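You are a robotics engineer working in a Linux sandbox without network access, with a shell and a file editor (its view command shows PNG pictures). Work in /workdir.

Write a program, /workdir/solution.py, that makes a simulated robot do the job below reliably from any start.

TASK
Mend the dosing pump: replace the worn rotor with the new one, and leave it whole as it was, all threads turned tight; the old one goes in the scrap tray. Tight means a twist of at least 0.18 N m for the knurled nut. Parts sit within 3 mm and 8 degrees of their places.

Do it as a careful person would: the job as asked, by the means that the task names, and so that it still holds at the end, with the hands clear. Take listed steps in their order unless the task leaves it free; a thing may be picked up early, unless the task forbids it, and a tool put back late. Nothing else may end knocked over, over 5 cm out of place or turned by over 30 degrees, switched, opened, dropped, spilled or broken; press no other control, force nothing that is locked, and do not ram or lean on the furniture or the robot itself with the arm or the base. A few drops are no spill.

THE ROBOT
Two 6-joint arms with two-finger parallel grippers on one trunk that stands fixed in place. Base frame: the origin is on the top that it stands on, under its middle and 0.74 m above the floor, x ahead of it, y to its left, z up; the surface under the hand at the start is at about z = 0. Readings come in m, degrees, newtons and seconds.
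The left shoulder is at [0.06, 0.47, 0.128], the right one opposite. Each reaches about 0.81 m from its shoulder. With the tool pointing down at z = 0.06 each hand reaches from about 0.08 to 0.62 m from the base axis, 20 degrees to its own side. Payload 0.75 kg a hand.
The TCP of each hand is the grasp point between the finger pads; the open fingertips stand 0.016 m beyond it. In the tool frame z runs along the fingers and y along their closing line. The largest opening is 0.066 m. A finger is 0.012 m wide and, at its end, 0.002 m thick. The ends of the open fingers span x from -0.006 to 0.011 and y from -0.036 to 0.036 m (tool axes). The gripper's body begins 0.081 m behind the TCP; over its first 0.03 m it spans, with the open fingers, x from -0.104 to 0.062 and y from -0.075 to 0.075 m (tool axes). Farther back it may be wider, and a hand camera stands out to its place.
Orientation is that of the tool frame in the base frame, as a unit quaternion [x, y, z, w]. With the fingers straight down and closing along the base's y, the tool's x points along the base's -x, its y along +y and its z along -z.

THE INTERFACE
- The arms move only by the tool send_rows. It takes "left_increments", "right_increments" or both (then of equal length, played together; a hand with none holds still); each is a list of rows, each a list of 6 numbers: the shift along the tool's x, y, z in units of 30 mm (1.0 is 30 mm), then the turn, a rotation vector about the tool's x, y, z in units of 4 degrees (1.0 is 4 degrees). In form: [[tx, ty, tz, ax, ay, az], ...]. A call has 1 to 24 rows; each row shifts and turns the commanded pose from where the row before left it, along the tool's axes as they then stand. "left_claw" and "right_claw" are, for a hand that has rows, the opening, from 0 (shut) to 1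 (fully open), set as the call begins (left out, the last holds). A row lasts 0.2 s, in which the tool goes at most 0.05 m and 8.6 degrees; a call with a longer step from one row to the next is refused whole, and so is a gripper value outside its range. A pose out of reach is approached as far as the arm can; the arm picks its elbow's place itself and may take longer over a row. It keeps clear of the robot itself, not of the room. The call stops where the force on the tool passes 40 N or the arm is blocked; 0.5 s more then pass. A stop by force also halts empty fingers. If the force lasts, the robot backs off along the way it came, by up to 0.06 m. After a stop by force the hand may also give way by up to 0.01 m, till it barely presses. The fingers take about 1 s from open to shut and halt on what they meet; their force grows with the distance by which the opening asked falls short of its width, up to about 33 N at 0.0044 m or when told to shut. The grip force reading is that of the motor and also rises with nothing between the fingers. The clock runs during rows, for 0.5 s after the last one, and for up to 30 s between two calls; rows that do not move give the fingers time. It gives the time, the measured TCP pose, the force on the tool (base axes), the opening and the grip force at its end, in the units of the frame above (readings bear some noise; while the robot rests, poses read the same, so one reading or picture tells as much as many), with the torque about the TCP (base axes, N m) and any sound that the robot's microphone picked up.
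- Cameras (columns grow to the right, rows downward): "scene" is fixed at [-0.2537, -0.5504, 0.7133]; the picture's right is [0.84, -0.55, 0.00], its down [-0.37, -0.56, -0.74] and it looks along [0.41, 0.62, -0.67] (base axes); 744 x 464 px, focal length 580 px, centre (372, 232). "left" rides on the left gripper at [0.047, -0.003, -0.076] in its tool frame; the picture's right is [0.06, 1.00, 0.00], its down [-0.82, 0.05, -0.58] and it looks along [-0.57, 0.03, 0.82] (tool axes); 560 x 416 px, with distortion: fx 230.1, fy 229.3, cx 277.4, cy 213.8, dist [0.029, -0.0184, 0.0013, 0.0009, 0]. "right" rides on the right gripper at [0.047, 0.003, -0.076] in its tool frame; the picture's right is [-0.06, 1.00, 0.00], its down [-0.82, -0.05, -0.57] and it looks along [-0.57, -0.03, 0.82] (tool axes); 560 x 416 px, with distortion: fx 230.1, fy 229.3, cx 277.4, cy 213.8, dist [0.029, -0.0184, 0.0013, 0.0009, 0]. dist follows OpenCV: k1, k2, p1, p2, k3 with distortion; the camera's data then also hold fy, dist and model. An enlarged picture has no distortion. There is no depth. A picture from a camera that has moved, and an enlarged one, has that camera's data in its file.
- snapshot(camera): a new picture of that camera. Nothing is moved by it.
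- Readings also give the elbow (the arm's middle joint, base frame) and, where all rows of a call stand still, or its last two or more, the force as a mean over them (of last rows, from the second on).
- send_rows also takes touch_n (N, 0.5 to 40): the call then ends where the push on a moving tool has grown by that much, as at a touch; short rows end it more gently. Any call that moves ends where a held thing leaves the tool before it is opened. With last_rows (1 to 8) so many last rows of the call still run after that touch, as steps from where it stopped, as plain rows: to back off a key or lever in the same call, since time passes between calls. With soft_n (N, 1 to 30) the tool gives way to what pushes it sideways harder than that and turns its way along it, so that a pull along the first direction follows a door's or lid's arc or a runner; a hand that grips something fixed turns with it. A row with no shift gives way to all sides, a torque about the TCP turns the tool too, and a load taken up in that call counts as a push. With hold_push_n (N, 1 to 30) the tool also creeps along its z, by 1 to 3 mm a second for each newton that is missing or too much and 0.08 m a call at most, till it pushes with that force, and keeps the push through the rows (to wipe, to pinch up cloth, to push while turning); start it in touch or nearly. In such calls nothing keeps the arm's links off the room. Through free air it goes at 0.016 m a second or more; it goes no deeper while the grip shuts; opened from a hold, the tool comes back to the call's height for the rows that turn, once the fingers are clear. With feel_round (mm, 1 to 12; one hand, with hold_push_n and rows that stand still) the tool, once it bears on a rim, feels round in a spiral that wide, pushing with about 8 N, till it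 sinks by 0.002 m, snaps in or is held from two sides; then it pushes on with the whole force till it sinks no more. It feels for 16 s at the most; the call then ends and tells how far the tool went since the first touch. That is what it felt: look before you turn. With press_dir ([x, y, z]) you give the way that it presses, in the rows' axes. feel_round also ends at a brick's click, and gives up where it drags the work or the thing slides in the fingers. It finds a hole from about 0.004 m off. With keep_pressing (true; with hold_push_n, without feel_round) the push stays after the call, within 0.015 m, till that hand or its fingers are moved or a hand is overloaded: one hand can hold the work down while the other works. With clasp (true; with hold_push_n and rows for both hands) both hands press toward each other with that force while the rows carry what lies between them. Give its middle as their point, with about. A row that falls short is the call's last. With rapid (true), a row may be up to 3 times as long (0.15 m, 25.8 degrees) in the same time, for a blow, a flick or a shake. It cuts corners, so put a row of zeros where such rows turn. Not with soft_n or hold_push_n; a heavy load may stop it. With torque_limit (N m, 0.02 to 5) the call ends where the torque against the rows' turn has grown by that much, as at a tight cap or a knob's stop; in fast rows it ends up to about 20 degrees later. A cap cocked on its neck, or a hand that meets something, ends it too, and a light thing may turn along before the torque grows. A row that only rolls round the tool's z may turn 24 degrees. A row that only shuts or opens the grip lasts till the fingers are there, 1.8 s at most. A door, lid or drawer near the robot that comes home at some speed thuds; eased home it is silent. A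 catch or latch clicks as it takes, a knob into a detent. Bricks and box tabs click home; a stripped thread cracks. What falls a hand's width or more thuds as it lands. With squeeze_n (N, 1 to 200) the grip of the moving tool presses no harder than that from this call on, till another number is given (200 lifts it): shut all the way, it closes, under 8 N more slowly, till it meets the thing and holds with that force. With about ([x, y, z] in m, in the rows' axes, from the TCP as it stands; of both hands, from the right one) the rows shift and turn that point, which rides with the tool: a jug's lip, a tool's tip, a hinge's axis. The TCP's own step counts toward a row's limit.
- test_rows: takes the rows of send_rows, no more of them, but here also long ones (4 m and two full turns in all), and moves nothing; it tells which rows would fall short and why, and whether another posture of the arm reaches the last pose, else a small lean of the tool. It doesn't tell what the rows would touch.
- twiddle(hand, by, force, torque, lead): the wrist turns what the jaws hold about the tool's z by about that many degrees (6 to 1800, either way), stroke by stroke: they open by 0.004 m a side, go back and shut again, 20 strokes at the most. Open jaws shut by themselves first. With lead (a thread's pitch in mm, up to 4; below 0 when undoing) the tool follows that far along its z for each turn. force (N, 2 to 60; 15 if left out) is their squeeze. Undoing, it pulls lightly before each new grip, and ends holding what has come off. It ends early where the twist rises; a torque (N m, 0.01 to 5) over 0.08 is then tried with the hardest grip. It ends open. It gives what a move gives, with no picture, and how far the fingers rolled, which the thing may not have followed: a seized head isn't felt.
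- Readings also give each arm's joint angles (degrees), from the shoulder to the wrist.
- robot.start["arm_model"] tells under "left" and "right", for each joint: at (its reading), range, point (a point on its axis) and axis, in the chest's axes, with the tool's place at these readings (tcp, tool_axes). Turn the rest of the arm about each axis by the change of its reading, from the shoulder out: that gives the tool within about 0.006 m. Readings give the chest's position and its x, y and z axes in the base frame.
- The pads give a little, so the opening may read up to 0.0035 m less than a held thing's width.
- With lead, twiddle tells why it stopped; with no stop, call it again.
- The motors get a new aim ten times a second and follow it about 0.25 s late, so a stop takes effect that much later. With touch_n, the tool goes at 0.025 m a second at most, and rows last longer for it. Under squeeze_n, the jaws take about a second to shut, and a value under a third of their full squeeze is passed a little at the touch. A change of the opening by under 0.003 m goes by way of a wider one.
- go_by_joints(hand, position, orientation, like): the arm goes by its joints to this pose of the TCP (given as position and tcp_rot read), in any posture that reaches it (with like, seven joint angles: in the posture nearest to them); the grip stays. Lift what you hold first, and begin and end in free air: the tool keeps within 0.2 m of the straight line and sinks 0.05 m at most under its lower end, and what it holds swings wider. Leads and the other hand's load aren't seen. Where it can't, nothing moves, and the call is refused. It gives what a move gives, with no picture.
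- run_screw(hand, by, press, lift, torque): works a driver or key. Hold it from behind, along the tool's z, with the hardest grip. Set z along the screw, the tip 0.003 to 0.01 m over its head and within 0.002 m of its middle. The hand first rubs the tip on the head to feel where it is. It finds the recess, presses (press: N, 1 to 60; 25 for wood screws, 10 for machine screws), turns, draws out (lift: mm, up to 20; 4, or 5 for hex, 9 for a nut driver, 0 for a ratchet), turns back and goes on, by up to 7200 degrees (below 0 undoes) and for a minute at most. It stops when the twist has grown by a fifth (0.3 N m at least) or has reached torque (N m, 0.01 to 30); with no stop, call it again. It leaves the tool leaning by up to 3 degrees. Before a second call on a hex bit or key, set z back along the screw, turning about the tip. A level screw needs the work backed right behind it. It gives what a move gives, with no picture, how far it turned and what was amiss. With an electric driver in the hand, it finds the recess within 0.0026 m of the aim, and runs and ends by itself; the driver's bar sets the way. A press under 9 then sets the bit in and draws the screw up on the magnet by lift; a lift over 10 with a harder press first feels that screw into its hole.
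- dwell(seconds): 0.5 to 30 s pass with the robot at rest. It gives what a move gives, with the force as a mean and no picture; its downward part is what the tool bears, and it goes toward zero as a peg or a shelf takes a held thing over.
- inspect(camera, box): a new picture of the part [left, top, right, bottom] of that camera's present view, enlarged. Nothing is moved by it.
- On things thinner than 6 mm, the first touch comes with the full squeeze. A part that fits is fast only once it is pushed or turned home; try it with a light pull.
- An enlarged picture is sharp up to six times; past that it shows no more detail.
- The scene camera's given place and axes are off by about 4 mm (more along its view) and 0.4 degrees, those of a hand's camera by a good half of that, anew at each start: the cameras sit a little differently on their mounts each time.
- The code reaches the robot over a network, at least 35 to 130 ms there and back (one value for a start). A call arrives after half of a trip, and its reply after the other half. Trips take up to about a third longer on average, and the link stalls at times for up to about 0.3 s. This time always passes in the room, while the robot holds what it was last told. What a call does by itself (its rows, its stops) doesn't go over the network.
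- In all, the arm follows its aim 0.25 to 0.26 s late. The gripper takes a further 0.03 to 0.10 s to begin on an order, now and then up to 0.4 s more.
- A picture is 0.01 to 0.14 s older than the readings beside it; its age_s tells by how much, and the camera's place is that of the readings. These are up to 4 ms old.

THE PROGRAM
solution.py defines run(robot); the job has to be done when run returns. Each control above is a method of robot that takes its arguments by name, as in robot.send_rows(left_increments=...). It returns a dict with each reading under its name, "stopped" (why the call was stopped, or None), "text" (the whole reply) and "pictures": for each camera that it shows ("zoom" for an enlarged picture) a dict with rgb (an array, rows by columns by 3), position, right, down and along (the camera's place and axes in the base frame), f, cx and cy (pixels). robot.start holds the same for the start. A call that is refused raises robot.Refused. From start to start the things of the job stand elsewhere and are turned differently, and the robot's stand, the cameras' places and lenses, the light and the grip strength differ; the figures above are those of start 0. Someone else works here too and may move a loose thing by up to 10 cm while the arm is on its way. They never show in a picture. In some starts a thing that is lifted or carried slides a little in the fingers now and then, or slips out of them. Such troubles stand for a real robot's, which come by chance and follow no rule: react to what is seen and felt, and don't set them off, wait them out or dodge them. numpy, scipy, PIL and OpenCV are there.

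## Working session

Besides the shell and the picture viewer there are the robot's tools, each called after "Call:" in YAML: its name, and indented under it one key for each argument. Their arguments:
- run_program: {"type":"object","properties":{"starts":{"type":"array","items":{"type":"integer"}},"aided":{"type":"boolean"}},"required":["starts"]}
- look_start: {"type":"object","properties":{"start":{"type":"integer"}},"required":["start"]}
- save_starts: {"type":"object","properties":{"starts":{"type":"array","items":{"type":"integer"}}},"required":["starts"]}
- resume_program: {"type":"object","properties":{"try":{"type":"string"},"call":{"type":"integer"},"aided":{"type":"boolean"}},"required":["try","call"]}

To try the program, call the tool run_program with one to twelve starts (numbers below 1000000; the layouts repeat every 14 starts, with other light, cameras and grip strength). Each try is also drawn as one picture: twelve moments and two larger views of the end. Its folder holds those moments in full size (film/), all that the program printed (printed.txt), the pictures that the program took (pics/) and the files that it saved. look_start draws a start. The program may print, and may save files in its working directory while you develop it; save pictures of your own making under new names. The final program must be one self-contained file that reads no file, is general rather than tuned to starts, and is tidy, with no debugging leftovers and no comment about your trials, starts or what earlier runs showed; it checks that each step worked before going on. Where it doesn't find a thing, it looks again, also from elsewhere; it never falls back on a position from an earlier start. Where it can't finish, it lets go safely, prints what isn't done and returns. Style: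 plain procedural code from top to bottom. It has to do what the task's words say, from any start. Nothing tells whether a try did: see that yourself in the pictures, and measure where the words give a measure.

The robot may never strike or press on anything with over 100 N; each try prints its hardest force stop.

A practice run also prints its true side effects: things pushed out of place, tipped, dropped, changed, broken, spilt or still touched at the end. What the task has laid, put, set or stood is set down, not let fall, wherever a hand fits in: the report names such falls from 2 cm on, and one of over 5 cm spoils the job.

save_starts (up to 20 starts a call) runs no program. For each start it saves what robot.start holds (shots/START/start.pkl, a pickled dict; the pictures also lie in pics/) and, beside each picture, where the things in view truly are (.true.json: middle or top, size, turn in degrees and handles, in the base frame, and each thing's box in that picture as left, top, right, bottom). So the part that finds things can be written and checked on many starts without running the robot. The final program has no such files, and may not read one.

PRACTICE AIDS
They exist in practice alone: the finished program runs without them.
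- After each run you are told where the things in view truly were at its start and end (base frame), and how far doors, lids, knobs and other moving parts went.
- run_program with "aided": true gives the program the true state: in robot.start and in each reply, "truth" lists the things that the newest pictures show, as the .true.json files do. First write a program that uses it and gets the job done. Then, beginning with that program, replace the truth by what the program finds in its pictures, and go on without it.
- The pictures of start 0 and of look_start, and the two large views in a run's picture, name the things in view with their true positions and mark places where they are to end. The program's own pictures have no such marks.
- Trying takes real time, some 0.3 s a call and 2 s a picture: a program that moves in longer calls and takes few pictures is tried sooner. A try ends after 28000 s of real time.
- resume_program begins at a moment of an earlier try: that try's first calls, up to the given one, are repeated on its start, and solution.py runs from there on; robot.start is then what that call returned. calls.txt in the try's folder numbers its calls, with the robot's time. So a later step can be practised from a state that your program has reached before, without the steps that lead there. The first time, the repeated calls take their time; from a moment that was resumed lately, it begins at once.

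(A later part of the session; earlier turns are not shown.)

Call:
run_program:
  starts: [1,2,3,4,5,7,8,9,10,11,12,13]
  aided: true

```text
start 1: the program ran to its end; ended at 606 s after 295 calls; force stops 0; side effects: none; picture: runs/025_start1/film.png
truly, at the start (base frame, m): dosing pump middle [0.16, 0.123, 0.05], turned -86.0 degrees; new rotor middle [0.063, 0.103, 0.016], turned -84.0 degrees; pump cover middle [0.16, 0.123, 0.094], turned -86.0 degrees; knurled nut middle [0.157, 0.169, 0.104], turned -86.0 degrees; knurled nut middle [0.164, 0.077, 0.104], turned -86.0 degrees; worn rotor middle [0.16, 0.123, 0.082], turned -86.0 degrees; scrap tray top [0.147, -0.176, 0.004], turned -104.0 degrees; spares tray middle [0.25, 0.378, 0.007], turned -67.0 degrees; scrap tray middle [0.147, -0.176, 0.015], turned -104.0 degrees
truly, at the end (base frame, m): dosing pump middle [0.16, 0.123, 0.05], turned -86.0 degrees; new rotor middle [0.082, -0.033, 0.016], turned -81.0 degrees; pump cover middle [0.08, 0.273, 0.01], turned 4.0 degrees; worn rotor middle [0.144, -0.176, 0.02], turned -105.0 degrees; scrap tray top [0.147, -0.176, 0.004], turned -104.0 degrees; scrap tray middle [0.147, -0.176, 0.015], turned -104.0 degrees; dosing pump leaflet middle [0.364, -0.024, 0.133], turned -89.0 degrees; spares tray middle [0.25, 0.378, 0.007], turned -67.0 degrees
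#0 0s STEP 0 survey  real 2
#25 83s STEP 1 set_aside nut real 441
#95 252s STEP 2 set_aside nut real 730
#174 400s STEP 3 set_aside cover real 965
#200 446s STEP 4 scrap worn rotor real 1034
#238 524s TROUBLE the worn rotor is not where it was @ scrap bring bring take see_standing
#273 570s STEP 5 mount new rotor real 1233
#287 594s TROUBLE the fingers did not get hold of the new rotor @ mount bring take
#291 603s STOP left ['heard: thud']
#294 604s TROUBLE the new rotor is not where it was @ mount bring take see_standing
Not done: the new rotor is not where it was
#295 604s END pics 94 real 1283

start 2: the program ran to its end; ended at 1092 s after 566 calls; force stops 0; side effects: none; picture: runs/025_start2/film.png
truly, at the start (base frame, m): dosing pump middle [0.155, 0.002, 0.05], turned -87.0 degrees; new rotor middle [0.13, 0.276, 0.02], turned -150.0 degrees; pump cover middle [0.155, 0.002, 0.094], turned -87.0 degrees; knurled nut middle [0.153, 0.048, 0.104], turned -87.0 degrees; knurled nut middle [0.158, -0.044, 0.104], turned -87.0 degrees; worn rotor middle [0.155, 0.002, 0.082], turned -87.0 degrees; scrap tray top [0.163, -0.217, 0.004], turned -108.0 degrees; dosing pump leaflet middle [0.394, -0.037, 0.133], turned -91.0 degrees; scrap tray middle [0.163, -0.217, 0.015], turned -108.0 degrees; spares tray middle [0.109, 0.272, 0.007], turned -99.0 degrees
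truly, at the end (base frame, m): dosing pump middle [0.156, -0.003, 0.05], turned -89.0 degrees; new rotor middle [0.156, -0.003, 0.082], turned 90.0 degrees; pump cover middle [0.156, -0.003, 0.094], turned -88.0 degrees; knurled nut middle [0.156, 0.043, 0.104], turned -136.0 degrees; knurled nut middle [0.157, -0.049, 0.104], turned 170.0 degrees; worn rotor middle [0.162, -0.213, 0.02], turned 73.0 degrees; scrap tray top [0.163, -0.217, 0.004], turned -108.0 degrees; spares tray middle [0.109, 0.272, 0.007], turned -99.0 degrees; scrap tray middle [0.163, -0.217, 0.015], turned -108.0 degrees
#0 0s STEP 0 survey  real 4
#52 177s STEP 1 set_aside nut real 676
#138 376s STEP 2 set_aside nut real 1010
#210 520s STEP 3 set_aside cover real 1222
#239 568s STEP 4 scrap worn rotor real 1291
#271 624s STEP 5 mount new rotor real 1356
#305 678s STEP 6 mount cover real 1431
#326 712s TROUBLE the cover does not show between the fingers @ mount insert check_grasp
#341 727s STEP 7 mount nut real 1516
#379 782s TROUBLE the nut does not sit in its place @ mount insert check_seated
#406 817s STEP 8 tighten nut real 1637
#458 916s TRUTH MOVED dosing pump [0.155, -0.002, 0.05] -89.0 -> [0.157, -0.004, 0.05] -90.0
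#468 926s STEP 9 mount nut real 1776
#500 972s STEP 10 tighten nut real 1831
#562 1080s STEP 11 park  real 1958
#566 1092s END pics 171 real 1967

start 3: the program ran to its end; ended at 924 s after 504 calls; force stops 0; side effects: none; picture: runs/025_start3/film.png
truly, at the start (base frame, m): dosing pump middle [0.162, 0.021, 0.05], turned 76.0 degrees; pump cover middle [0.162, 0.021, 0.094], turned 76.0 degrees; knurled nut middle [0.151, -0.023, 0.104], turned 76.0 degrees; knurled nut middle [0.174, 0.066, 0.104], turned 76.0 degrees; worn rotor middle [0.162, 0.021, 0.082], turned 76.0 degrees; scrap tray top [0.081, 0.266, 0.004], turned 100.0 degrees; scrap tray middle [0.081, 0.266, 0.015], turned 100.0 degrees; spares tray middle [0.088, -0.266, 0.007], turned 104.0 degrees
truly, at the end (base frame, m): dosing pump middle [0.161, 0.022, 0.05], turned 76.0 degrees; new rotor middle [0.161, 0.022, 0.082], turned 77.0 degrees; pump cover middle [0.161, 0.023, 0.094], turned 75.0 degrees; knurled nut middle [0.15, -0.022, 0.104], turned 21.0 degrees; knurled nut middle [0.173, 0.067, 0.104], turned 35.0 degrees; worn rotor middle [0.087, 0.265, 0.02], turned 10.0 degrees; scrap tray top [0.081, 0.266, 0.004], turned 100.0 degrees; spares tray middle [0.088, -0.266, 0.007], turned 104.0 degrees; scrap tray middle [0.081, 0.266, 0.015], turned 100.0 degrees
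#0 0s STEP 0 survey  real 5
#16 10s STEP 1 set_aside nut real 265
#94 222s STEP 2 set_aside nut real 615
#184 405s STEP 3 set_aside cover real 911
#209 444s STEP 4 scrap worn rotor real 982
#239 494s STEP 5 mount new rotor real 1050
#281 550s STEP 6 mount cover real 1140
#312 590s STEP 7 mount nut real 1211
#347 640s STEP 8 tighten nut real 1286
#404 748s STEP 9 mount nut real 1438
#438 802s STEP 10 tighten nut real 1512
#502 914s STEP 11 park  real 1659
#504 924s END pics 138 real 1664

start 4: the program ran to its end; ended at 951 s after 527 calls; force stops 0; side effects: none; picture: runs/025_start4/film.png
truly, at the start (base frame, m): dosing pump middle [0.165, -0.005, 0.05], turned -91.0 degrees; new rotor middle [0.183, 0.172, 0.02], turned 94.0 degrees; pump cover middle [0.165, -0.005, 0.094], turned -91.0 degrees; knurled nut middle [0.166, 0.041, 0.104], turned -91.0 degrees; knurled nut middle [0.165, -0.051, 0.104], turned -91.0 degrees; worn rotor middle [0.165, -0.005, 0.082], turned -91.0 degrees; scrap tray top [0.154, -0.222, 0.004], turned -89.0 degrees; dosing pump leaflet middle [0.408, -0.062, 0.133], turned -96.0 degrees; scrap tray middle [0.154, -0.222, 0.015], turned -89.0 degrees; spares tray middle [0.156, 0.247, 0.007], turned -96.0 degrees
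truly, at the end (base frame, m): dosing pump middle [0.169, -0.006, 0.05], turned -93.0 degrees; new rotor middle [0.169, -0.006, 0.082], turned -93.0 degrees; pump cover middle [0.168, -0.007, 0.094], turned -93.0 degrees; knurled nut middle [0.171, 0.04, 0.104], turned -141.0 degrees; knurled nut middle [0.166, -0.052, 0.104], turned 168.0 degrees; worn rotor middle [0.153, -0.227, 0.02], turned 2.0 degrees; spares tray middle [0.156, 0.247, 0.007], turned -96.0 degrees; scrap tray middle [0.154, -0.222, 0.015], turned -89.0 degrees
#0 0s STEP 0 survey  real 1
#28 84s STEP 1 set_aside nut real 432
#114 273s STEP 2 set_aside nut real 782
#187 422s STEP 3 set_aside cover real 1024
#214 465s STEP 4 scrap worn rotor real 1093
#243 512s STEP 5 mount new rotor real 1168
#281 569s STEP 6 mount cover real 1260
#317 613s STEP 7 mount nut real 1331
#355 667s STEP 8 tighten nut real 1410
#421 777s STEP 9 mount nut real 1560
#460 832s STEP 10 tighten nut real 1636
#493 895s TRUTH MOVED dosing pump [0.165, -0.007, 0.05] -91.0 -> [0.169, -0.007, 0.05] -93.0
#523 939s STEP 11 park  real 1778
#527 951s END pics 143 real 1789

start 5: the program ran to its end; ended at 507 s after 224 calls; force stops 0; side effects: none; picture: runs/025_start5/film.png
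truly, at the start (base frame, m): dosing pump middle [0.153, 0.001, 0.05], turned -72.0 degrees; new rotor middle [0.147, 0.226, 0.02], turned -155.0 degrees; pump cover middle [0.153, 0.001, 0.094], turned -72.0 degrees; knurled nut middle [0.139, 0.045, 0.104], turned -72.0 degrees; knurled nut middle [0.168, -0.043, 0.104], turned -72.0 degrees; worn rotor middle [0.153, 0.001, 0.082], turned -72.0 degrees; scrap tray top [0.127, -0.257, 0.004], turned -79.0 degrees; dosing pump leaflet middle [0.39, -0.09, 0.133], turned -78.0 degrees; scrap tray middle [0.127, -0.257, 0.015], turned -79.0 degrees; spares tray middle [0.081, 0.257, 0.007], turned -93.0 degrees
truly, at the end (base frame, m): dosing pump middle [0.153, 0.001, 0.05], turned -72.0 degrees; new rotor middle [0.147, 0.226, 0.02], turned -155.0 degrees; pump cover middle [0.153, 0.001, 0.094], turned -72.0 degrees; knurled nut middle [0.139, 0.044, 0.104], turned -72.0 degrees; knurled nut middle [0.258, -0.125, 0.016], turned -87.0 degrees; worn rotor middle [0.153, 0.001, 0.082], turned -72.0 degrees; scrap tray top [0.127, -0.257, 0.004], turned -79.0 degrees; dosing pump leaflet middle [0.39, -0.09, 0.133], turned -78.0 degrees; scrap tray middle [0.127, -0.257, 0.015], turned -79.0 degrees; spares tray middle [0.081, 0.257, 0.007], turned -93.0 degrees
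#0 0s STEP 0 survey  real 1
#29 98s STEP 1 set_aside nut real 463
#119 277s STEP 2 set_aside nut real 767
#130 301s TROUBLE the pump is not where it was @ set_aside unscrew centre_on measure_at_pump
#223 506s TROUBLE the pump is not where it was @ set_aside unscrew centre_on measure_at_pump
Not done: the pump is not where it was
#224 506s END pics 107 real 1288

start 7: the program ran to its end; ended at 983 s after 533 calls; force stops 0; side effects: none; picture: runs/025_start7/film.png
truly, at the start (base frame, m): dosing pump middle [0.15, 0.032, 0.05], turned -80.0 degrees; new rotor middle [0.178, 0.308, 0.02], turned -164.0 degrees; pump cover middle [0.15, 0.032, 0.094], turned -80.0 degrees; knurled nut middle [0.141, 0.077, 0.104], turned -80.0 degrees; knurled nut middle [0.158, -0.014, 0.104], turned -80.0 degrees; worn rotor middle [0.15, 0.032, 0.082], turned -80.0 degrees; scrap tray top [0.18, -0.251, 0.004], turned -97.0 degrees; dosing pump leaflet middle [0.404, -0.022, 0.133], turned -83.0 degrees; spares tray middle [0.148, 0.256, 0.007], turned -83.0 degrees; scrap tray middle [0.18, -0.251, 0.015], turned -97.0 degrees
truly, at the end (base frame, m): dosing pump middle [0.15, 0.032, 0.05], turned -78.0 degrees; new rotor middle [0.149, 0.032, 0.082], turned 101.0 degrees; pump cover middle [0.149, 0.032, 0.094], turned -78.0 degrees; knurled nut middle [0.14, 0.077, 0.104], turned -123.0 degrees; knurled nut middle [0.159, -0.013, 0.104], turned -119.0 degrees; worn rotor middle [0.181, -0.252, 0.02], turned 83.0 degrees; scrap tray top [0.18, -0.251, 0.004], turned -97.0 degrees; scrap tray middle [0.18, -0.251, 0.015], turned -97.0 degrees; spares tray middle [0.148, 0.256, 0.007], turned -83.0 degrees
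#0 0s STEP 0 survey  real 1
#25 84s STEP 1 set_aside nut real 420
#117 272s STEP 2 set_aside nut real 761
#204 442s STEP 3 set_aside cover real 1019
#228 486s STEP 4 scrap worn rotor real 1088
#258 540s STEP 5 mount new rotor real 1170
#293 592s STEP 6 mount cover real 1252
#320 628s STEP 7 mount nut real 1316
#355 680s STEP 8 tighten nut real 1386
#424 796s STEP 9 mount nut real 1544
#460 855s STEP 10 tighten nut real 1624
#530 970s STEP 11 park  real 1773
#533 983s END pics 140 real 1783

start 8: the program ran to its end; ended at 852 s after 480 calls; force stops 0; side effects: none; picture: runs/025_start8/film.png
truly, at the start (base frame, m): dosing pump middle [0.163, -0.018, 0.05], turned -114.0 degrees; new rotor middle [0.174, 0.333, 0.02], turned 113.0 degrees; pump cover middle [0.163, -0.018, 0.094], turned -114.0 degrees; knurled nut middle [0.182, 0.024, 0.104], turned -114.0 degrees; knurled nut middle [0.144, -0.06, 0.104], turned -114.0 degrees; worn rotor middle [0.163, -0.018, 0.082], turned -114.0 degrees; scrap tray top [0.076, -0.226, 0.004], turned -82.0 degrees; dosing pump leaflet middle [0.411, 0.052, 0.133], turned -94.0 degrees; spares tray middle [0.144, 0.253, 0.007], turned -69.0 degrees; scrap tray middle [0.076, -0.226, 0.015], turned -82.0 degrees
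truly, at the end (base frame, m): dosing pump middle [0.163, -0.017, 0.05], turned -114.0 degrees; new rotor middle [0.163, -0.016, 0.082], turned -114.0 degrees; pump cover middle [0.163, -0.015, 0.094], turned -114.0 degrees; knurled nut middle [0.22, 0.129, 0.016], turned 8.0 degrees; knurled nut middle [0.261, -0.166, 0.016], turned 132.0 degrees; worn rotor middle [0.077, -0.218, 0.02], turned 8.0 degrees; scrap tray top [0.076, -0.226, 0.004], turned -82.0 degrees; scrap tray middle [0.076, -0.226, 0.015], turned -82.0 degrees; dosing pump leaflet middle [0.411, 0.052, 0.133], turned -94.0 degrees; spares tray middle [0.144, 0.253, 0.007], turned -69.0 degrees
#0 0s STEP 0 survey  real 2
#16 9s STEP 1 set_aside nut real 260
#113 230s STEP 2 set_aside nut real 619
#206 433s STEP 3 set_aside cover real 950
#235 487s STEP 4 scrap worn rotor real 1028
#260 531s STEP 5 mount new rotor real 1096
#298 588s STEP 6 mount cover real 1183
#336 646s STEP 7 mount nut real 1265
#342 657s TROUBLE the nut is not where it was @ mount bring take see_standing
Not done: the nut is not to be seen
#480 846s END pics 189 real 1610

start 9: the program ran to its end; ended at 579 s after 262 calls; force stops 0; side effects: none; picture: runs/025_start9/film.png
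truly, at the start (base frame, m): dosing pump middle [0.134, 0.008, 0.05], turned -97.0 degrees; new rotor middle [0.067, 0.208, 0.02], turned 94.0 degrees; pump cover middle [0.134, 0.008, 0.094], turned -97.0 degrees; knurled nut middle [0.139, 0.054, 0.104], turned -97.0 degrees; knurled nut middle [0.128, -0.038, 0.104], turned -97.0 degrees; worn rotor middle [0.134, 0.008, 0.082], turned -97.0 degrees; scrap tray top [0.176, -0.238, 0.004], turned -90.0 degrees; dosing pump leaflet middle [0.395, 0.041, 0.133], turned -87.0 degrees; scrap tray middle [0.176, -0.238, 0.015], turned -90.0 degrees; spares tray middle [0.095, 0.279, 0.007], turned -68.0 degrees
truly, at the end (base frame, m): dosing pump middle [0.134, 0.008, 0.05], turned -97.0 degrees; new rotor middle [0.067, 0.208, 0.02], turned 94.0 degrees; pump cover middle [0.243, -0.07, 0.01], turned -97.0 degrees; knurled nut middle [0.172, 0.163, 0.016], turned 7.0 degrees; knurled nut middle [0.147, -0.119, 0.016], turned 38.0 degrees; worn rotor middle [0.176, -0.234, 0.02], turned 0.0 degrees; scrap tray top [0.176, -0.238, 0.004], turned -90.0 degrees; spares tray middle [0.095, 0.279, 0.007], turned -68.0 degrees; dosing pump leaflet middle [0.395, 0.041, 0.133], turned -87.0 degrees
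#0 0s STEP 0 survey  real 5
#31 102s STEP 1 set_aside nut real 503
#116 303s STEP 2 set_aside nut real 863
#184 455s STEP 3 set_aside cover real 1093
#213 505s STEP 4 scrap worn rotor real 1159
#241 545s STEP 5 mount new rotor real 1216
#248 564s TROUBLE the new rotor is not where it was @ mount bring take see_standing
#261 577s TROUBLE the new rotor is not where it was @ mount bring take see_standing
Not done: the new rotor is not where it was
#262 577s END pics 87 real 1264

start 10: the program ran to its end; ended at 1064 s after 546 calls; force stops 0; side effects: none; picture: runs/025_start10/film.png
truly, at the start (base frame, m): dosing pump middle [0.157, 0.036, 0.05], turned 79.0 degrees; new rotor middle [0.038, -0.274, 0.02], turned 145.0 degrees; pump cover middle [0.157, 0.036, 0.094], turned 79.0 degrees; knurled nut middle [0.148, -0.009, 0.104], turned 79.0 degrees; knurled nut middle [0.166, 0.081, 0.104], turned 79.0 degrees; worn rotor middle [0.157, 0.036, 0.082], turned 79.0 degrees; scrap tray middle [0.064, 0.274, 0.015], turned 97.0 degrees; spares tray middle [0.103, -0.258, 0.007], turned 111.0 degrees
truly, at the end (base frame, m): dosing pump middle [0.157, 0.035, 0.05], turned 78.0 degrees; new rotor middle [0.156, 0.035, 0.082], turned 79.0 degrees; pump cover middle [0.156, 0.034, 0.094], turned 78.0 degrees; knurled nut middle [0.147, -0.01, 0.104], turned -6.0 degrees; knurled nut middle [0.166, 0.08, 0.104], turned 36.0 degrees; worn rotor middle [0.06, 0.28, 0.02], turned 8.0 degrees; scrap tray top [0.064, 0.274, 0.004], turned 97.0 degrees; scrap tray middle [0.064, 0.274, 0.015], turned 97.0 degrees
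#0 0s STEP 0 survey  real 2
#47 126s STEP 1 set_aside nut real 555
#124 312s STEP 2 set_aside nut real 841
#206 494s STEP 3 set_aside cover real 1145
#232 534s TROUBLE the cover is not where it was @ set_aside put_down see_standing
#236 538s STEP 4 scrap worn rotor real 1217
#266 591s STEP 5 mount new rotor real 1286
#277 613s TROUBLE the new rotor is not where it was @ mount bring take see_standing
#316 664s STEP 6 mount cover real 1379
#323 675s TROUBLE the cover is not where it was @ mount bring take see_standing
#353 717s STEP 7 mount nut real 1461
#392 776s STEP 8 tighten nut real 1542
#453 889s STEP 9 mount nut real 1681
#487 944s STEP 10 tighten nut real 1747
#542 1050s STEP 11 park  real 1877
#546 1064s END pics 172 real 1887

start 11: the program ran to its end; ended at 894 s after 377 calls; force stops 0; side effects: none; picture: runs/025_start11/film.png
truly, at the start (base frame, m): dosing pump middle [0.153, 0.019, 0.05], turned -60.0 degrees; new rotor middle [0.191, 0.245, 0.02], turned -132.0 degrees; pump cover middle [0.153, 0.019, 0.094], turned -60.0 degrees; knurled nut middle [0.13, 0.059, 0.104], turned -60.0 degrees; knurled nut middle [0.176, -0.021, 0.104], turned -60.0 degrees; worn rotor middle [0.153, 0.019, 0.082], turned -60.0 degrees; scrap tray top [0.142, -0.216, 0.004], turned -115.0 degrees; dosing pump leaflet middle [0.392, -0.063, 0.133], turned -93.0 degrees; scrap tray middle [0.142, -0.216, 0.015], turned -115.0 degrees; spares tray middle [0.119, 0.278, 0.007], turned -91.0 degrees
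truly, at the end (base frame, m): dosing pump middle [0.153, 0.02, 0.05], turned -60.0 degrees; new rotor middle [0.191, 0.245, 0.02], turned -132.0 degrees; pump cover middle [0.153, 0.02, 0.094], turned -60.0 degrees; knurled nut middle [0.13, 0.059, 0.11], turned -97.0 degrees; knurled nut middle [0.258, -0.091, 0.016], turned -15.0 degrees; worn rotor middle [0.153, 0.02, 0.082], turned -60.0 degrees; scrap tray top [0.142, -0.216, 0.004], turned -115.0 degrees; dosing pump leaflet middle [0.392, -0.063, 0.133], turned -93.0 degrees; scrap tray middle [0.142, -0.216, 0.015], turned -115.0 degrees; spares tray middle [0.119, 0.278, 0.007], turned -91.0 degrees
#0 0s STEP 0 survey  real 1
#17 8s STEP 1 set_aside nut real 256
#114 232s STEP 2 set_aside nut real 621
#174 374s TROUBLE the pump is not where it was @ set_aside unscrew centre_on measure_at_pump
Not done: the pump is not to be seen
#377 864s END pics 198 real 1925

start 12: the program ran to its end; ended at 667 s after 316 calls; force stops 0; side effects: none; picture: runs/025_start12/film.png
truly, at the start (base frame, m): dosing pump middle [0.12, 0.039, 0.05], turned 91.0 degrees; new rotor middle [0.122, -0.251, 0.02], turned 137.0 degrees; pump cover middle [0.12, 0.039, 0.094], turned 91.0 degrees; knurled nut middle [0.12, -0.007, 0.104], turned 91.0 degrees; knurled nut middle [0.119, 0.085, 0.104], turned 91.0 degrees; worn rotor middle [0.12, 0.039, 0.082], turned 91.0 degrees; scrap tray top [0.12, 0.231, 0.004], turned 90.0 degrees; scrap tray middle [0.12, 0.231, 0.015], turned 90.0 degrees; spares tray middle [0.129, -0.247, 0.007], turned 71.0 degrees
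truly, at the end (base frame, m): dosing pump middle [0.12, 0.039, 0.05], turned 91.0 degrees; new rotor middle [0.122, -0.251, 0.02], turned 137.0 degrees; pump cover middle [0.12, 0.039, 0.094], turned 91.0 degrees; knurled nut middle [0.113, -0.176, 0.02], turned 55.0 degrees; knurled nut middle [0.011, 0.195, 0.016], turned 76.0 degrees; worn rotor middle [0.12, 0.039, 0.082], turned 91.0 degrees; scrap tray top [0.12, 0.231, 0.004], turned 90.0 degrees; spares tray middle [0.129, -0.247, 0.007], turned 71.0 degrees; dosing pump leaflet middle [-0.16, 0.08, 0.133], turned 89.0 degrees; scrap tray middle [0.12, 0.231, 0.015], turned 90.0 degrees
#0 0s STEP 0 survey  real 4
#137 316s STEP 1 set_aside nut real 985
#213 468s STEP 2 set_aside nut real 1198
#313 661s STEP 3 set_aside cover real 1448
#313 661s TROUBLE no hand can take the cover to its place @ set_aside bring
#315 666s TROUBLE no hand can take the cover to its place @ set_aside bring
Not done: no hand can take the cover to its place
#316 666s END pics 147 real 1456

start 13: the program ran to its end; ended at 973 s after 522 calls; force stops 0; side effects: none; picture: runs/025_start13/film.png
truly, at the start (base frame, m): dosing pump middle [0.13, 0.016, 0.05], turned -86.0 degrees; new rotor middle [0.084, 0.215, 0.02], turned -177.0 degrees; pump cover middle [0.13, 0.016, 0.094], turned -86.0 degrees; knurled nut middle [0.126, 0.062, 0.104], turned -86.0 degrees; knurled nut middle [0.133, -0.03, 0.104], turned -86.0 degrees; worn rotor middle [0.13, 0.016, 0.082], turned -86.0 degrees; scrap tray top [0.163, -0.269, 0.004], turned -92.0 degrees; dosing pump leaflet middle [0.376, -0.095, 0.133], turned -91.0 degrees; spares tray middle [0.148, 0.277, 0.007], turned -84.0 degrees; scrap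 tray middle [0.163, -0.269, 0.015], turned -92.0 degrees
truly, at the end (base frame, m): dosing pump middle [0.13, 0.017, 0.05], turned -86.0 degrees; new rotor middle [0.13, 0.016, 0.082], turned 94.0 degrees; pump cover middle [0.131, 0.016, 0.094], turned -86.0 degrees; knurled nut middle [0.126, 0.062, 0.104], turned -134.0 degrees; knurled nut middle [0.133, -0.029, 0.104], turned -128.0 degrees; worn rotor middle [0.16, -0.268, 0.02], turned -2.0 degrees; scrap tray top [0.163, -0.269, 0.004], turned -92.0 degrees; scrap tray middle [0.163, -0.269, 0.015], turned -92.0 degrees; spares tray middle [0.148, 0.277, 0.007], turned -84.0 degrees; dosing pump leaflet middle [0.376, -0.095, 0.133], turned -91.0 degrees
#0 0s STEP 0 survey  real 3
#26 90s STEP 1 set_aside nut real 450
#118 279s STEP 2 set_aside nut real 763
#193 432s STEP 3 set_aside cover real 1004
#221 479s STEP 4 scrap worn rotor real 1076
#252 531s STEP 5 mount new rotor real 1154
#261 549s TROUBLE the new rotor is not where it was @ mount bring take see_standing
#299 602s STEP 6 mount cover real 1268
#336 649s STEP 7 mount nut real 1339
#371 700s STEP 8 tighten nut real 1412
#428 806s STEP 9 mount nut real 1557
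#464 862s STEP 10 tighten nut real 1632
#519 963s STEP 11 park  real 1768
#522 973s END pics 145 real 1775
```

```bash
cd /workdir; wc -l dev/p[0-9]_*.py dev/dbg.py; cat dev/p1_geom.py
```

```text
  274 dev/p1_geom.py
  169 dev/p2_vision.py
  252 dev/p3_arm.py
  185 dev/p4_find.py
  316 dev/p5_handle.py
   71 dev/p6_job.py
  116 dev/dbg.py
 1383 total
"""Mend the dosing pump: nuts off, cover off, swap the rotor, cover on, nuts tight.

Lengths are in mm. A pose is a 4 x 4 matrix in the base frame. Things are found by fitting
the edges of simple solid models to pictures. The pump, which stands level on the bench, also
serves to measure how far each hand truly lies from its readings.
"""
from types import SimpleNamespace as Record

import cv2
import numpy as np
from numpy.linalg import inv, norm
from scipy.spatial import ConvexHull
from scipy.spatial.transform import Rotation


class Trouble(Exception):
    """A step that could not be done."""


# ---------------------------------------------------------------- poses

def twist(v):
    """Pose from a shift and a rotation vector."""
    pose = np.eye(4)
    pose[:3, :3] = cv2.Rodrigues(np.array(v[3:], float))[0]
    pose[:3, 3] = v[:3]
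    return pose


def untwist(pose):
    return np.r_[pose[:3, 3], Rotation.from_matrix(pose[:3, :3]).as_rotvec()]


def at(x=0, y=0, z=0, yaw=0):
    return twist([x, y, z, 0, 0, np.radians(yaw)])


def tipped(about_x=0, about_y=0):
    return twist([0, 0, 0, np.radians(about_x), np.radians(about_y), 0])


def from_axes(position, axes):
    return twist(np.r_[position, Rotation.from_matrix(np.transpose(axes)).as_rotvec()])


def apply(pose, points):
    return points @ pose[:3, :3].T + pose[:3, 3]


def yaw_of(pose):
    return np.degrees(np.arctan2(-pose[0, 1], pose[1, 1]))


def tilt_of(pose):
    return np.degrees(np.arccos(np.clip(pose[2, 2], -1, 1)))


def levelled(pose, z=None):
    return at(*pose[:2, 3], pose[2, 3] if z is None else z, yaw_of(pose))


def gap(a, b):
    """Level distance between two poses."""
    return norm(a[:2, 3] - b[:2, 3])


DOWN = tipped(about_y=180)


# ---------------------------------------------------------------- models

def lathe(profile, x=0, y=0, sides=32):
    """Corners of a round solid with this (radius, height) profile."""
    a = np.arange(sides) * 2 * np.pi / sides
    return np.vstack([np.c_[x + r * np.cos(a), y + r * np.sin(a), np.full(sides, z)] for r, z in profile])


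def prism(plan, heights):
    return np.vstack([np.c_[plan, np.full(len(plan), z)] for z in heights])


def block(half_x, half_y, heights, corner=0):
    """Corners of a box, with its upright edges rounded by `corner`."""
    angles = np.radians([15, 75, 105, 165, 195, 255, 285, 345] if corner else [45, 135, 225, 315])
    way = np.c_[np.cos(angles), np.sin(angles)]
    return prism(np.sign(way) * [half_x - corner, half_y - corner] + corner * way, heights)


def filled(low, high, step):
    """Points that fill a box."""
    sides = [np.linspace(a, b, int((b - a) / step + 1.5)) for a, b in zip(low, high)]
    return np.stack(np.meshgrid(*sides), -1).reshape(-1, 3)


def grid(reach, step):
    return filled([-reach, -reach, 0], [reach, reach, 0], step)


def planes_of(solids):
    return [np.unique(ConvexHull(points).equations.round(4), axis=0) for points in solids]


def placed(solids, pose):
    return [planes @ inv(pose) for planes in solids]


def room(solids, points):
    """How far each point at least stays from the solids; below 0 inside one."""
    return np.min([(points @ planes[:, :3].T + planes[:, 3]).max(1) for planes in solids], axis=0)


def model(solids=(), glass=(), loops=(), hiders=()):
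    """Edge model of convex parts. Glass hides nothing, hiders show no edge, loops are bare edges."""
    ends, normals = [], []
    for points in [*solids, *glass]:
        hull = ConvexHull(points)
        face, k = np.nonzero(hull.neighbors > np.arange(len(hull.neighbors))[:, None])
        pair = hull.equations[np.c_[face, hull.neighbors[face, k]], :3]
        bent = (pair[:, 0] * pair[:, 1]).sum(1) < 0.9995
        ends.append(points[np.c_[hull.simplices[face, (k + 1) % 3], hull.simplices[face, (k + 2) % 3]]][bent])
        normals.append(pair[bent])
    for points in loops:
        ends.append(np.stack([points, np.roll(points, -1, 0)], 1)[:len(points) if len(points) > 2 else 1])
        normals.append(np.zeros_like(ends[-1]))
    return Record(ends=np.vstack(ends), normals=np.vstack(normals), opaque=planes_of([*solids, *hiders]),
                  bulk=planes_of([*solids, *glass, *hiders]), corners=np.vstack([*solids, *glass, *loops, *hiders]))


def pump_model():
    solids = [np.vstack([block(56, 46, [4, 62], 3), block(54, 44, [64.8], 3)]),
              lathe([(36.85, 64), (36.85, 84)], sides=48)]
    loops = [block(85, 60, [4]), lathe([(31, 84)], sides=48)]
    for side in (-1, 1):
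        solids.append(lathe([(8.9, 64), (8.9, 84)], x=side * 46))
        solids.append(lathe([(3, 84), (3, 99), (1.8, 100)], x=side * 46, sides=20))
        for profile in ([(5.75, 20), (5.75, 45.9)], [(4, 45.9), (4, 53.5), (3.2, 59)]):
            solids.append(apply(at(side * 20, 0, 75.5) @ tipped(about_x=90), lathe(profile, sides=24)))
        loops += [lathe([(3.2, 5.5)], side * 73.2, y, 16) for y in (-47, 47)]
    return model(solids, loops=loops, hiders=[block(84.5, 59.5, [0, 3.5])])


def rotor_model():
    corner = np.array([[19.6, 4], [18.9, 5.75], [17.3, 6.5], [8.1, 8]])
    plate = np.vstack([corner * signs for signs in ([1, 1], [-1, 1], [-1, -1], [1, -1])])
    handle = np.vstack([block(10.55, 5.7, [15.8, 30.7]), block(9.95, 5.1, [31.3])])
    rollers = [lathe([(5.8, 2), (5.8, 13.8)], x, sides=24) for x in (-16, 16)]
    return model([block(8.1, 8.1, [0, 15.85]), prism(plate, [0, 2]), prism(plate, [13.8, 15.8]), handle, *rollers])


def nut_model():
    rims = [lathe([(r, z)], sides=24) for r, z in ((13, 20), (13, 30), (11.55, 31.5))]
    for rim in rims:
        rim[1::2, :2] *= 1 - 1 / rim[0, 0]
    return model([lathe([(6.9, 0), (6.9, 20)])], loops=rims,
                 hiders=[lathe([(11.9, 20.1), (11.9, 30), (10.45, 31.4)], sides=24)])


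def cover_model():
    return model(glass=[block(57, 38, [0, 4]), lathe([(19.85, 4.5), (19.85, 19.5)])],
                 loops=[lathe([(3.55, 2.4)], x, sides=16) for x in (-46, 46)])


def tray_model(half, height):
    wall = block(3, half - 3, [0, height]) + [half - 3.5, 0, 0]
    return model(loops=[block(half, half, [z], 10) for z in (0.5, height)],
                 hiders=[apply(at(yaw=yaw), wall) for yaw in (0, 90, 180, 270)])


def leaflet_model():
    return model([np.array([[x, y, z] for x in (-210, 210) for y, z in ((-96.5, 0), (96.5, 0), (52, 265))])])


def finger_corners(opening, back, margin=0):
    """Both fingers in the tool frame, from their tips to `back` mm behind the tips."""
    tip = np.array([[-1, 0, 15.5], [8.8, 0, 15.5], [8.8, 1.5, 15.5], [-1, 1.5, 15.5]])
    flare = np.array([[-0.344, 0.089, -1], [0.21, 0.089, -1], [0.21, 0.403, -1], [-0.344, 0.403, -1]])
    tip = tip + margin * np.array([[-1, -1, 1], [1, -1, 1], [1, 1, 1], [-1, 1, 1]])
    corners = np.vstack([tip, tip + back * flare]) + [0, opening / 2, 0]
    return [corners, corners * [1, -1, 1]]


GRIPPER_BODY = [filled([-28, -75, -115], [28, 75, -72], 15), filled([-108, -28, -160], [62, 28, -78], 18),
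                filled([-35, -35, -240], [35, 35, -160], 24)]
TRUNK = planes_of([lathe([(51, 0), (51, 62), (36, 105)], sides=12),
                   apply(at(30) @ tipped(about_y=-18), lathe([(17, 60), (20, 800)], sides=8))])
TRUNK_FOOT = model([lathe([(50, 0), (50, 42)], sides=48)], hiders=[lathe([(45, 42), (48, 58), (30, 95)], sides=12)])
ARM_FOOT = lathe([(110, 0), (110, 15), (60, 110)], sides=12)

STUD_X, STUD_TOP, SHAFT_TOP = 46, 100, 80
ROTOR_SEAT, COVER_SEAT, NUT_SEAT, NUT_FREE, PITCH = 66, 84, 88, 94, 1
TRAY_FLOOR = 4


# ---------------------------------------------------------------- the things of the job

def like(*colour):
    """A tint that answers to this colour, however bright."""
    hue = np.diff(np.log(colour))
    return lambda logs: 2.5 * np.exp(-4 * ((np.diff(logs) - hue) ** 2).sum(-1) / (hue ** 2).sum())


def dark(logs):
    return -1.7 * logs.mean(-1)


def bright(logs):
    return 2.5 * logs.mean(-1)


def bluish(logs):
    return 6 * (logs[..., 2] - logs[..., 0])


def box_probes(half_x, half_y, z, inset, outset, pose=at()):
    """Pairs of points just inside and just outside a level rectangle."""
    shares = (-0.8, -0.3, 0.3, 0.8)
    return [apply(pose, np.array([point for side in (-1, 1) for share in shares for point in (
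        (side * (half_x + by), share * half_y, z), (share * half_x, side * (half_y + by), z))])) for by in (-inset, outset)]


def knob_probes(z, *places):
    return [np.vstack([lathe([(radius, z)], x, sides=10) for x in places]) for radius in (9, 21)]


def grips(height, *sides):
    """Ways to hold a part from above: (yaws, opening to come with, width when held), the best first."""
    return [Record(pose=at(z=height, yaw=yaw) @ DOWN, open=opening, width=width, rank=rank)
            for rank, (yaws, opening, width) in enumerate(sides) for yaw in yaws]


def thing(name, shape, tint, probes, step, symmetry, turns, enough=0.45, ways=(), on=None, pose=None):
    """A thing of the job. Its pose is given on the pump or hand that it is `on`, else in the base frame.

    It is sought every `step` mm and over `symmetry` degrees for a place where its tint is stronger at
    the inner probes than at the outer ones. There, its edges are fitted from each of `turns` on.
    """
    return Record(name=name, shape=shape, tint=tint, probes=probes, step=step, symmetry=symmetry, turns=sorted(turns, key=abs),
                  enough=enough, grips=ways, on=on, pose=pose, lost=False)


def list_things(cell):
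    near = (-6, -3, 0, 3, 6)
    cell.pump = thing('pump', pump_model(), dark, knob_probes(NUT_SEAT + 26, -STUD_X, STUD_X), 4, 180,
                      np.add.outer([0, 180], near).ravel(), 0.33)
    face = at(0, -22.25, 132.5) @ tipped(about_x=60.7)
    cell.leaflet = thing('leaflet', leaflet_model(), bright, box_probes(210, 152, 0, 12, 14, face), 12, 360, near, 0.6)
    cell.scrap = thing('scrap tray', tray_model(74.5, 29), like(210, 72, 68), box_probes(75, 75, 15, 14, 18), 8, 90, near)
    cell.spares = thing('spares tray', tray_model(99.5, 13), like(235, 195, 62), box_probes(100, 100, 7, 12, 14), 8, 90, near)
    rotor = dict(shape=rotor_model(), probes=box_probes(16, 6, 18, 4, 14), step=4, symmetry=180, turns=(-14, -7, 0, 7, 14),
                 enough=0.4, ways=grips(34, ((0, 180), 30, 11), ((90, 270), 40, 20.5)))
    cell.new = thing('new rotor', tint=like(70, 115, 205), **rotor)
    cell.worn = thing('worn rotor', tint=like(150, 115, 80), on=cell.pump, pose=at(z=ROTOR_SEAT), **rotor)
    cell.cover = thing('cover', cover_model(), bluish, box_probes(57, 38, 3, 6, 6), 4, 180, near, 0.4,
                       grips(22, ((90, 270), 56, 39), ((0, 180), 56, 39)), cell.pump, at(z=COVER_SEAT))
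    cell.nuts = [thing('nut', nut_model(), dark, knob_probes(26, 0), 4, 20, range(-15, 15, 4), 0.45,
                       grips(28, (range(0, 360, 30), 40, 25)), cell.pump, at(x, 0, NUT_SEAT)) for x in (STUD_X, -STUD_X)]
    cell.parts = [cell.new, cell.worn, cell.cover, *cell.nuts]
    cell.things = [cell.pump, cell.leaflet, cell.scrap, cell.spares, *cell.parts]


def pose_of(thing):
    return thing.pose if thing.on is None else thing.on.pose @ thing.pose


def set_pose(thing, pose, on):
    thing.on, thing.pose = on, pose if on is None else inv(on.pose) @ pose


def corners_of(thing):
    return apply(pose_of(thing), thing.shape.corners)


def known(cell, but=()):
    return [t for t in cell.things if (t.on or t).pose is not None and all(t is not other for other in but)]
```

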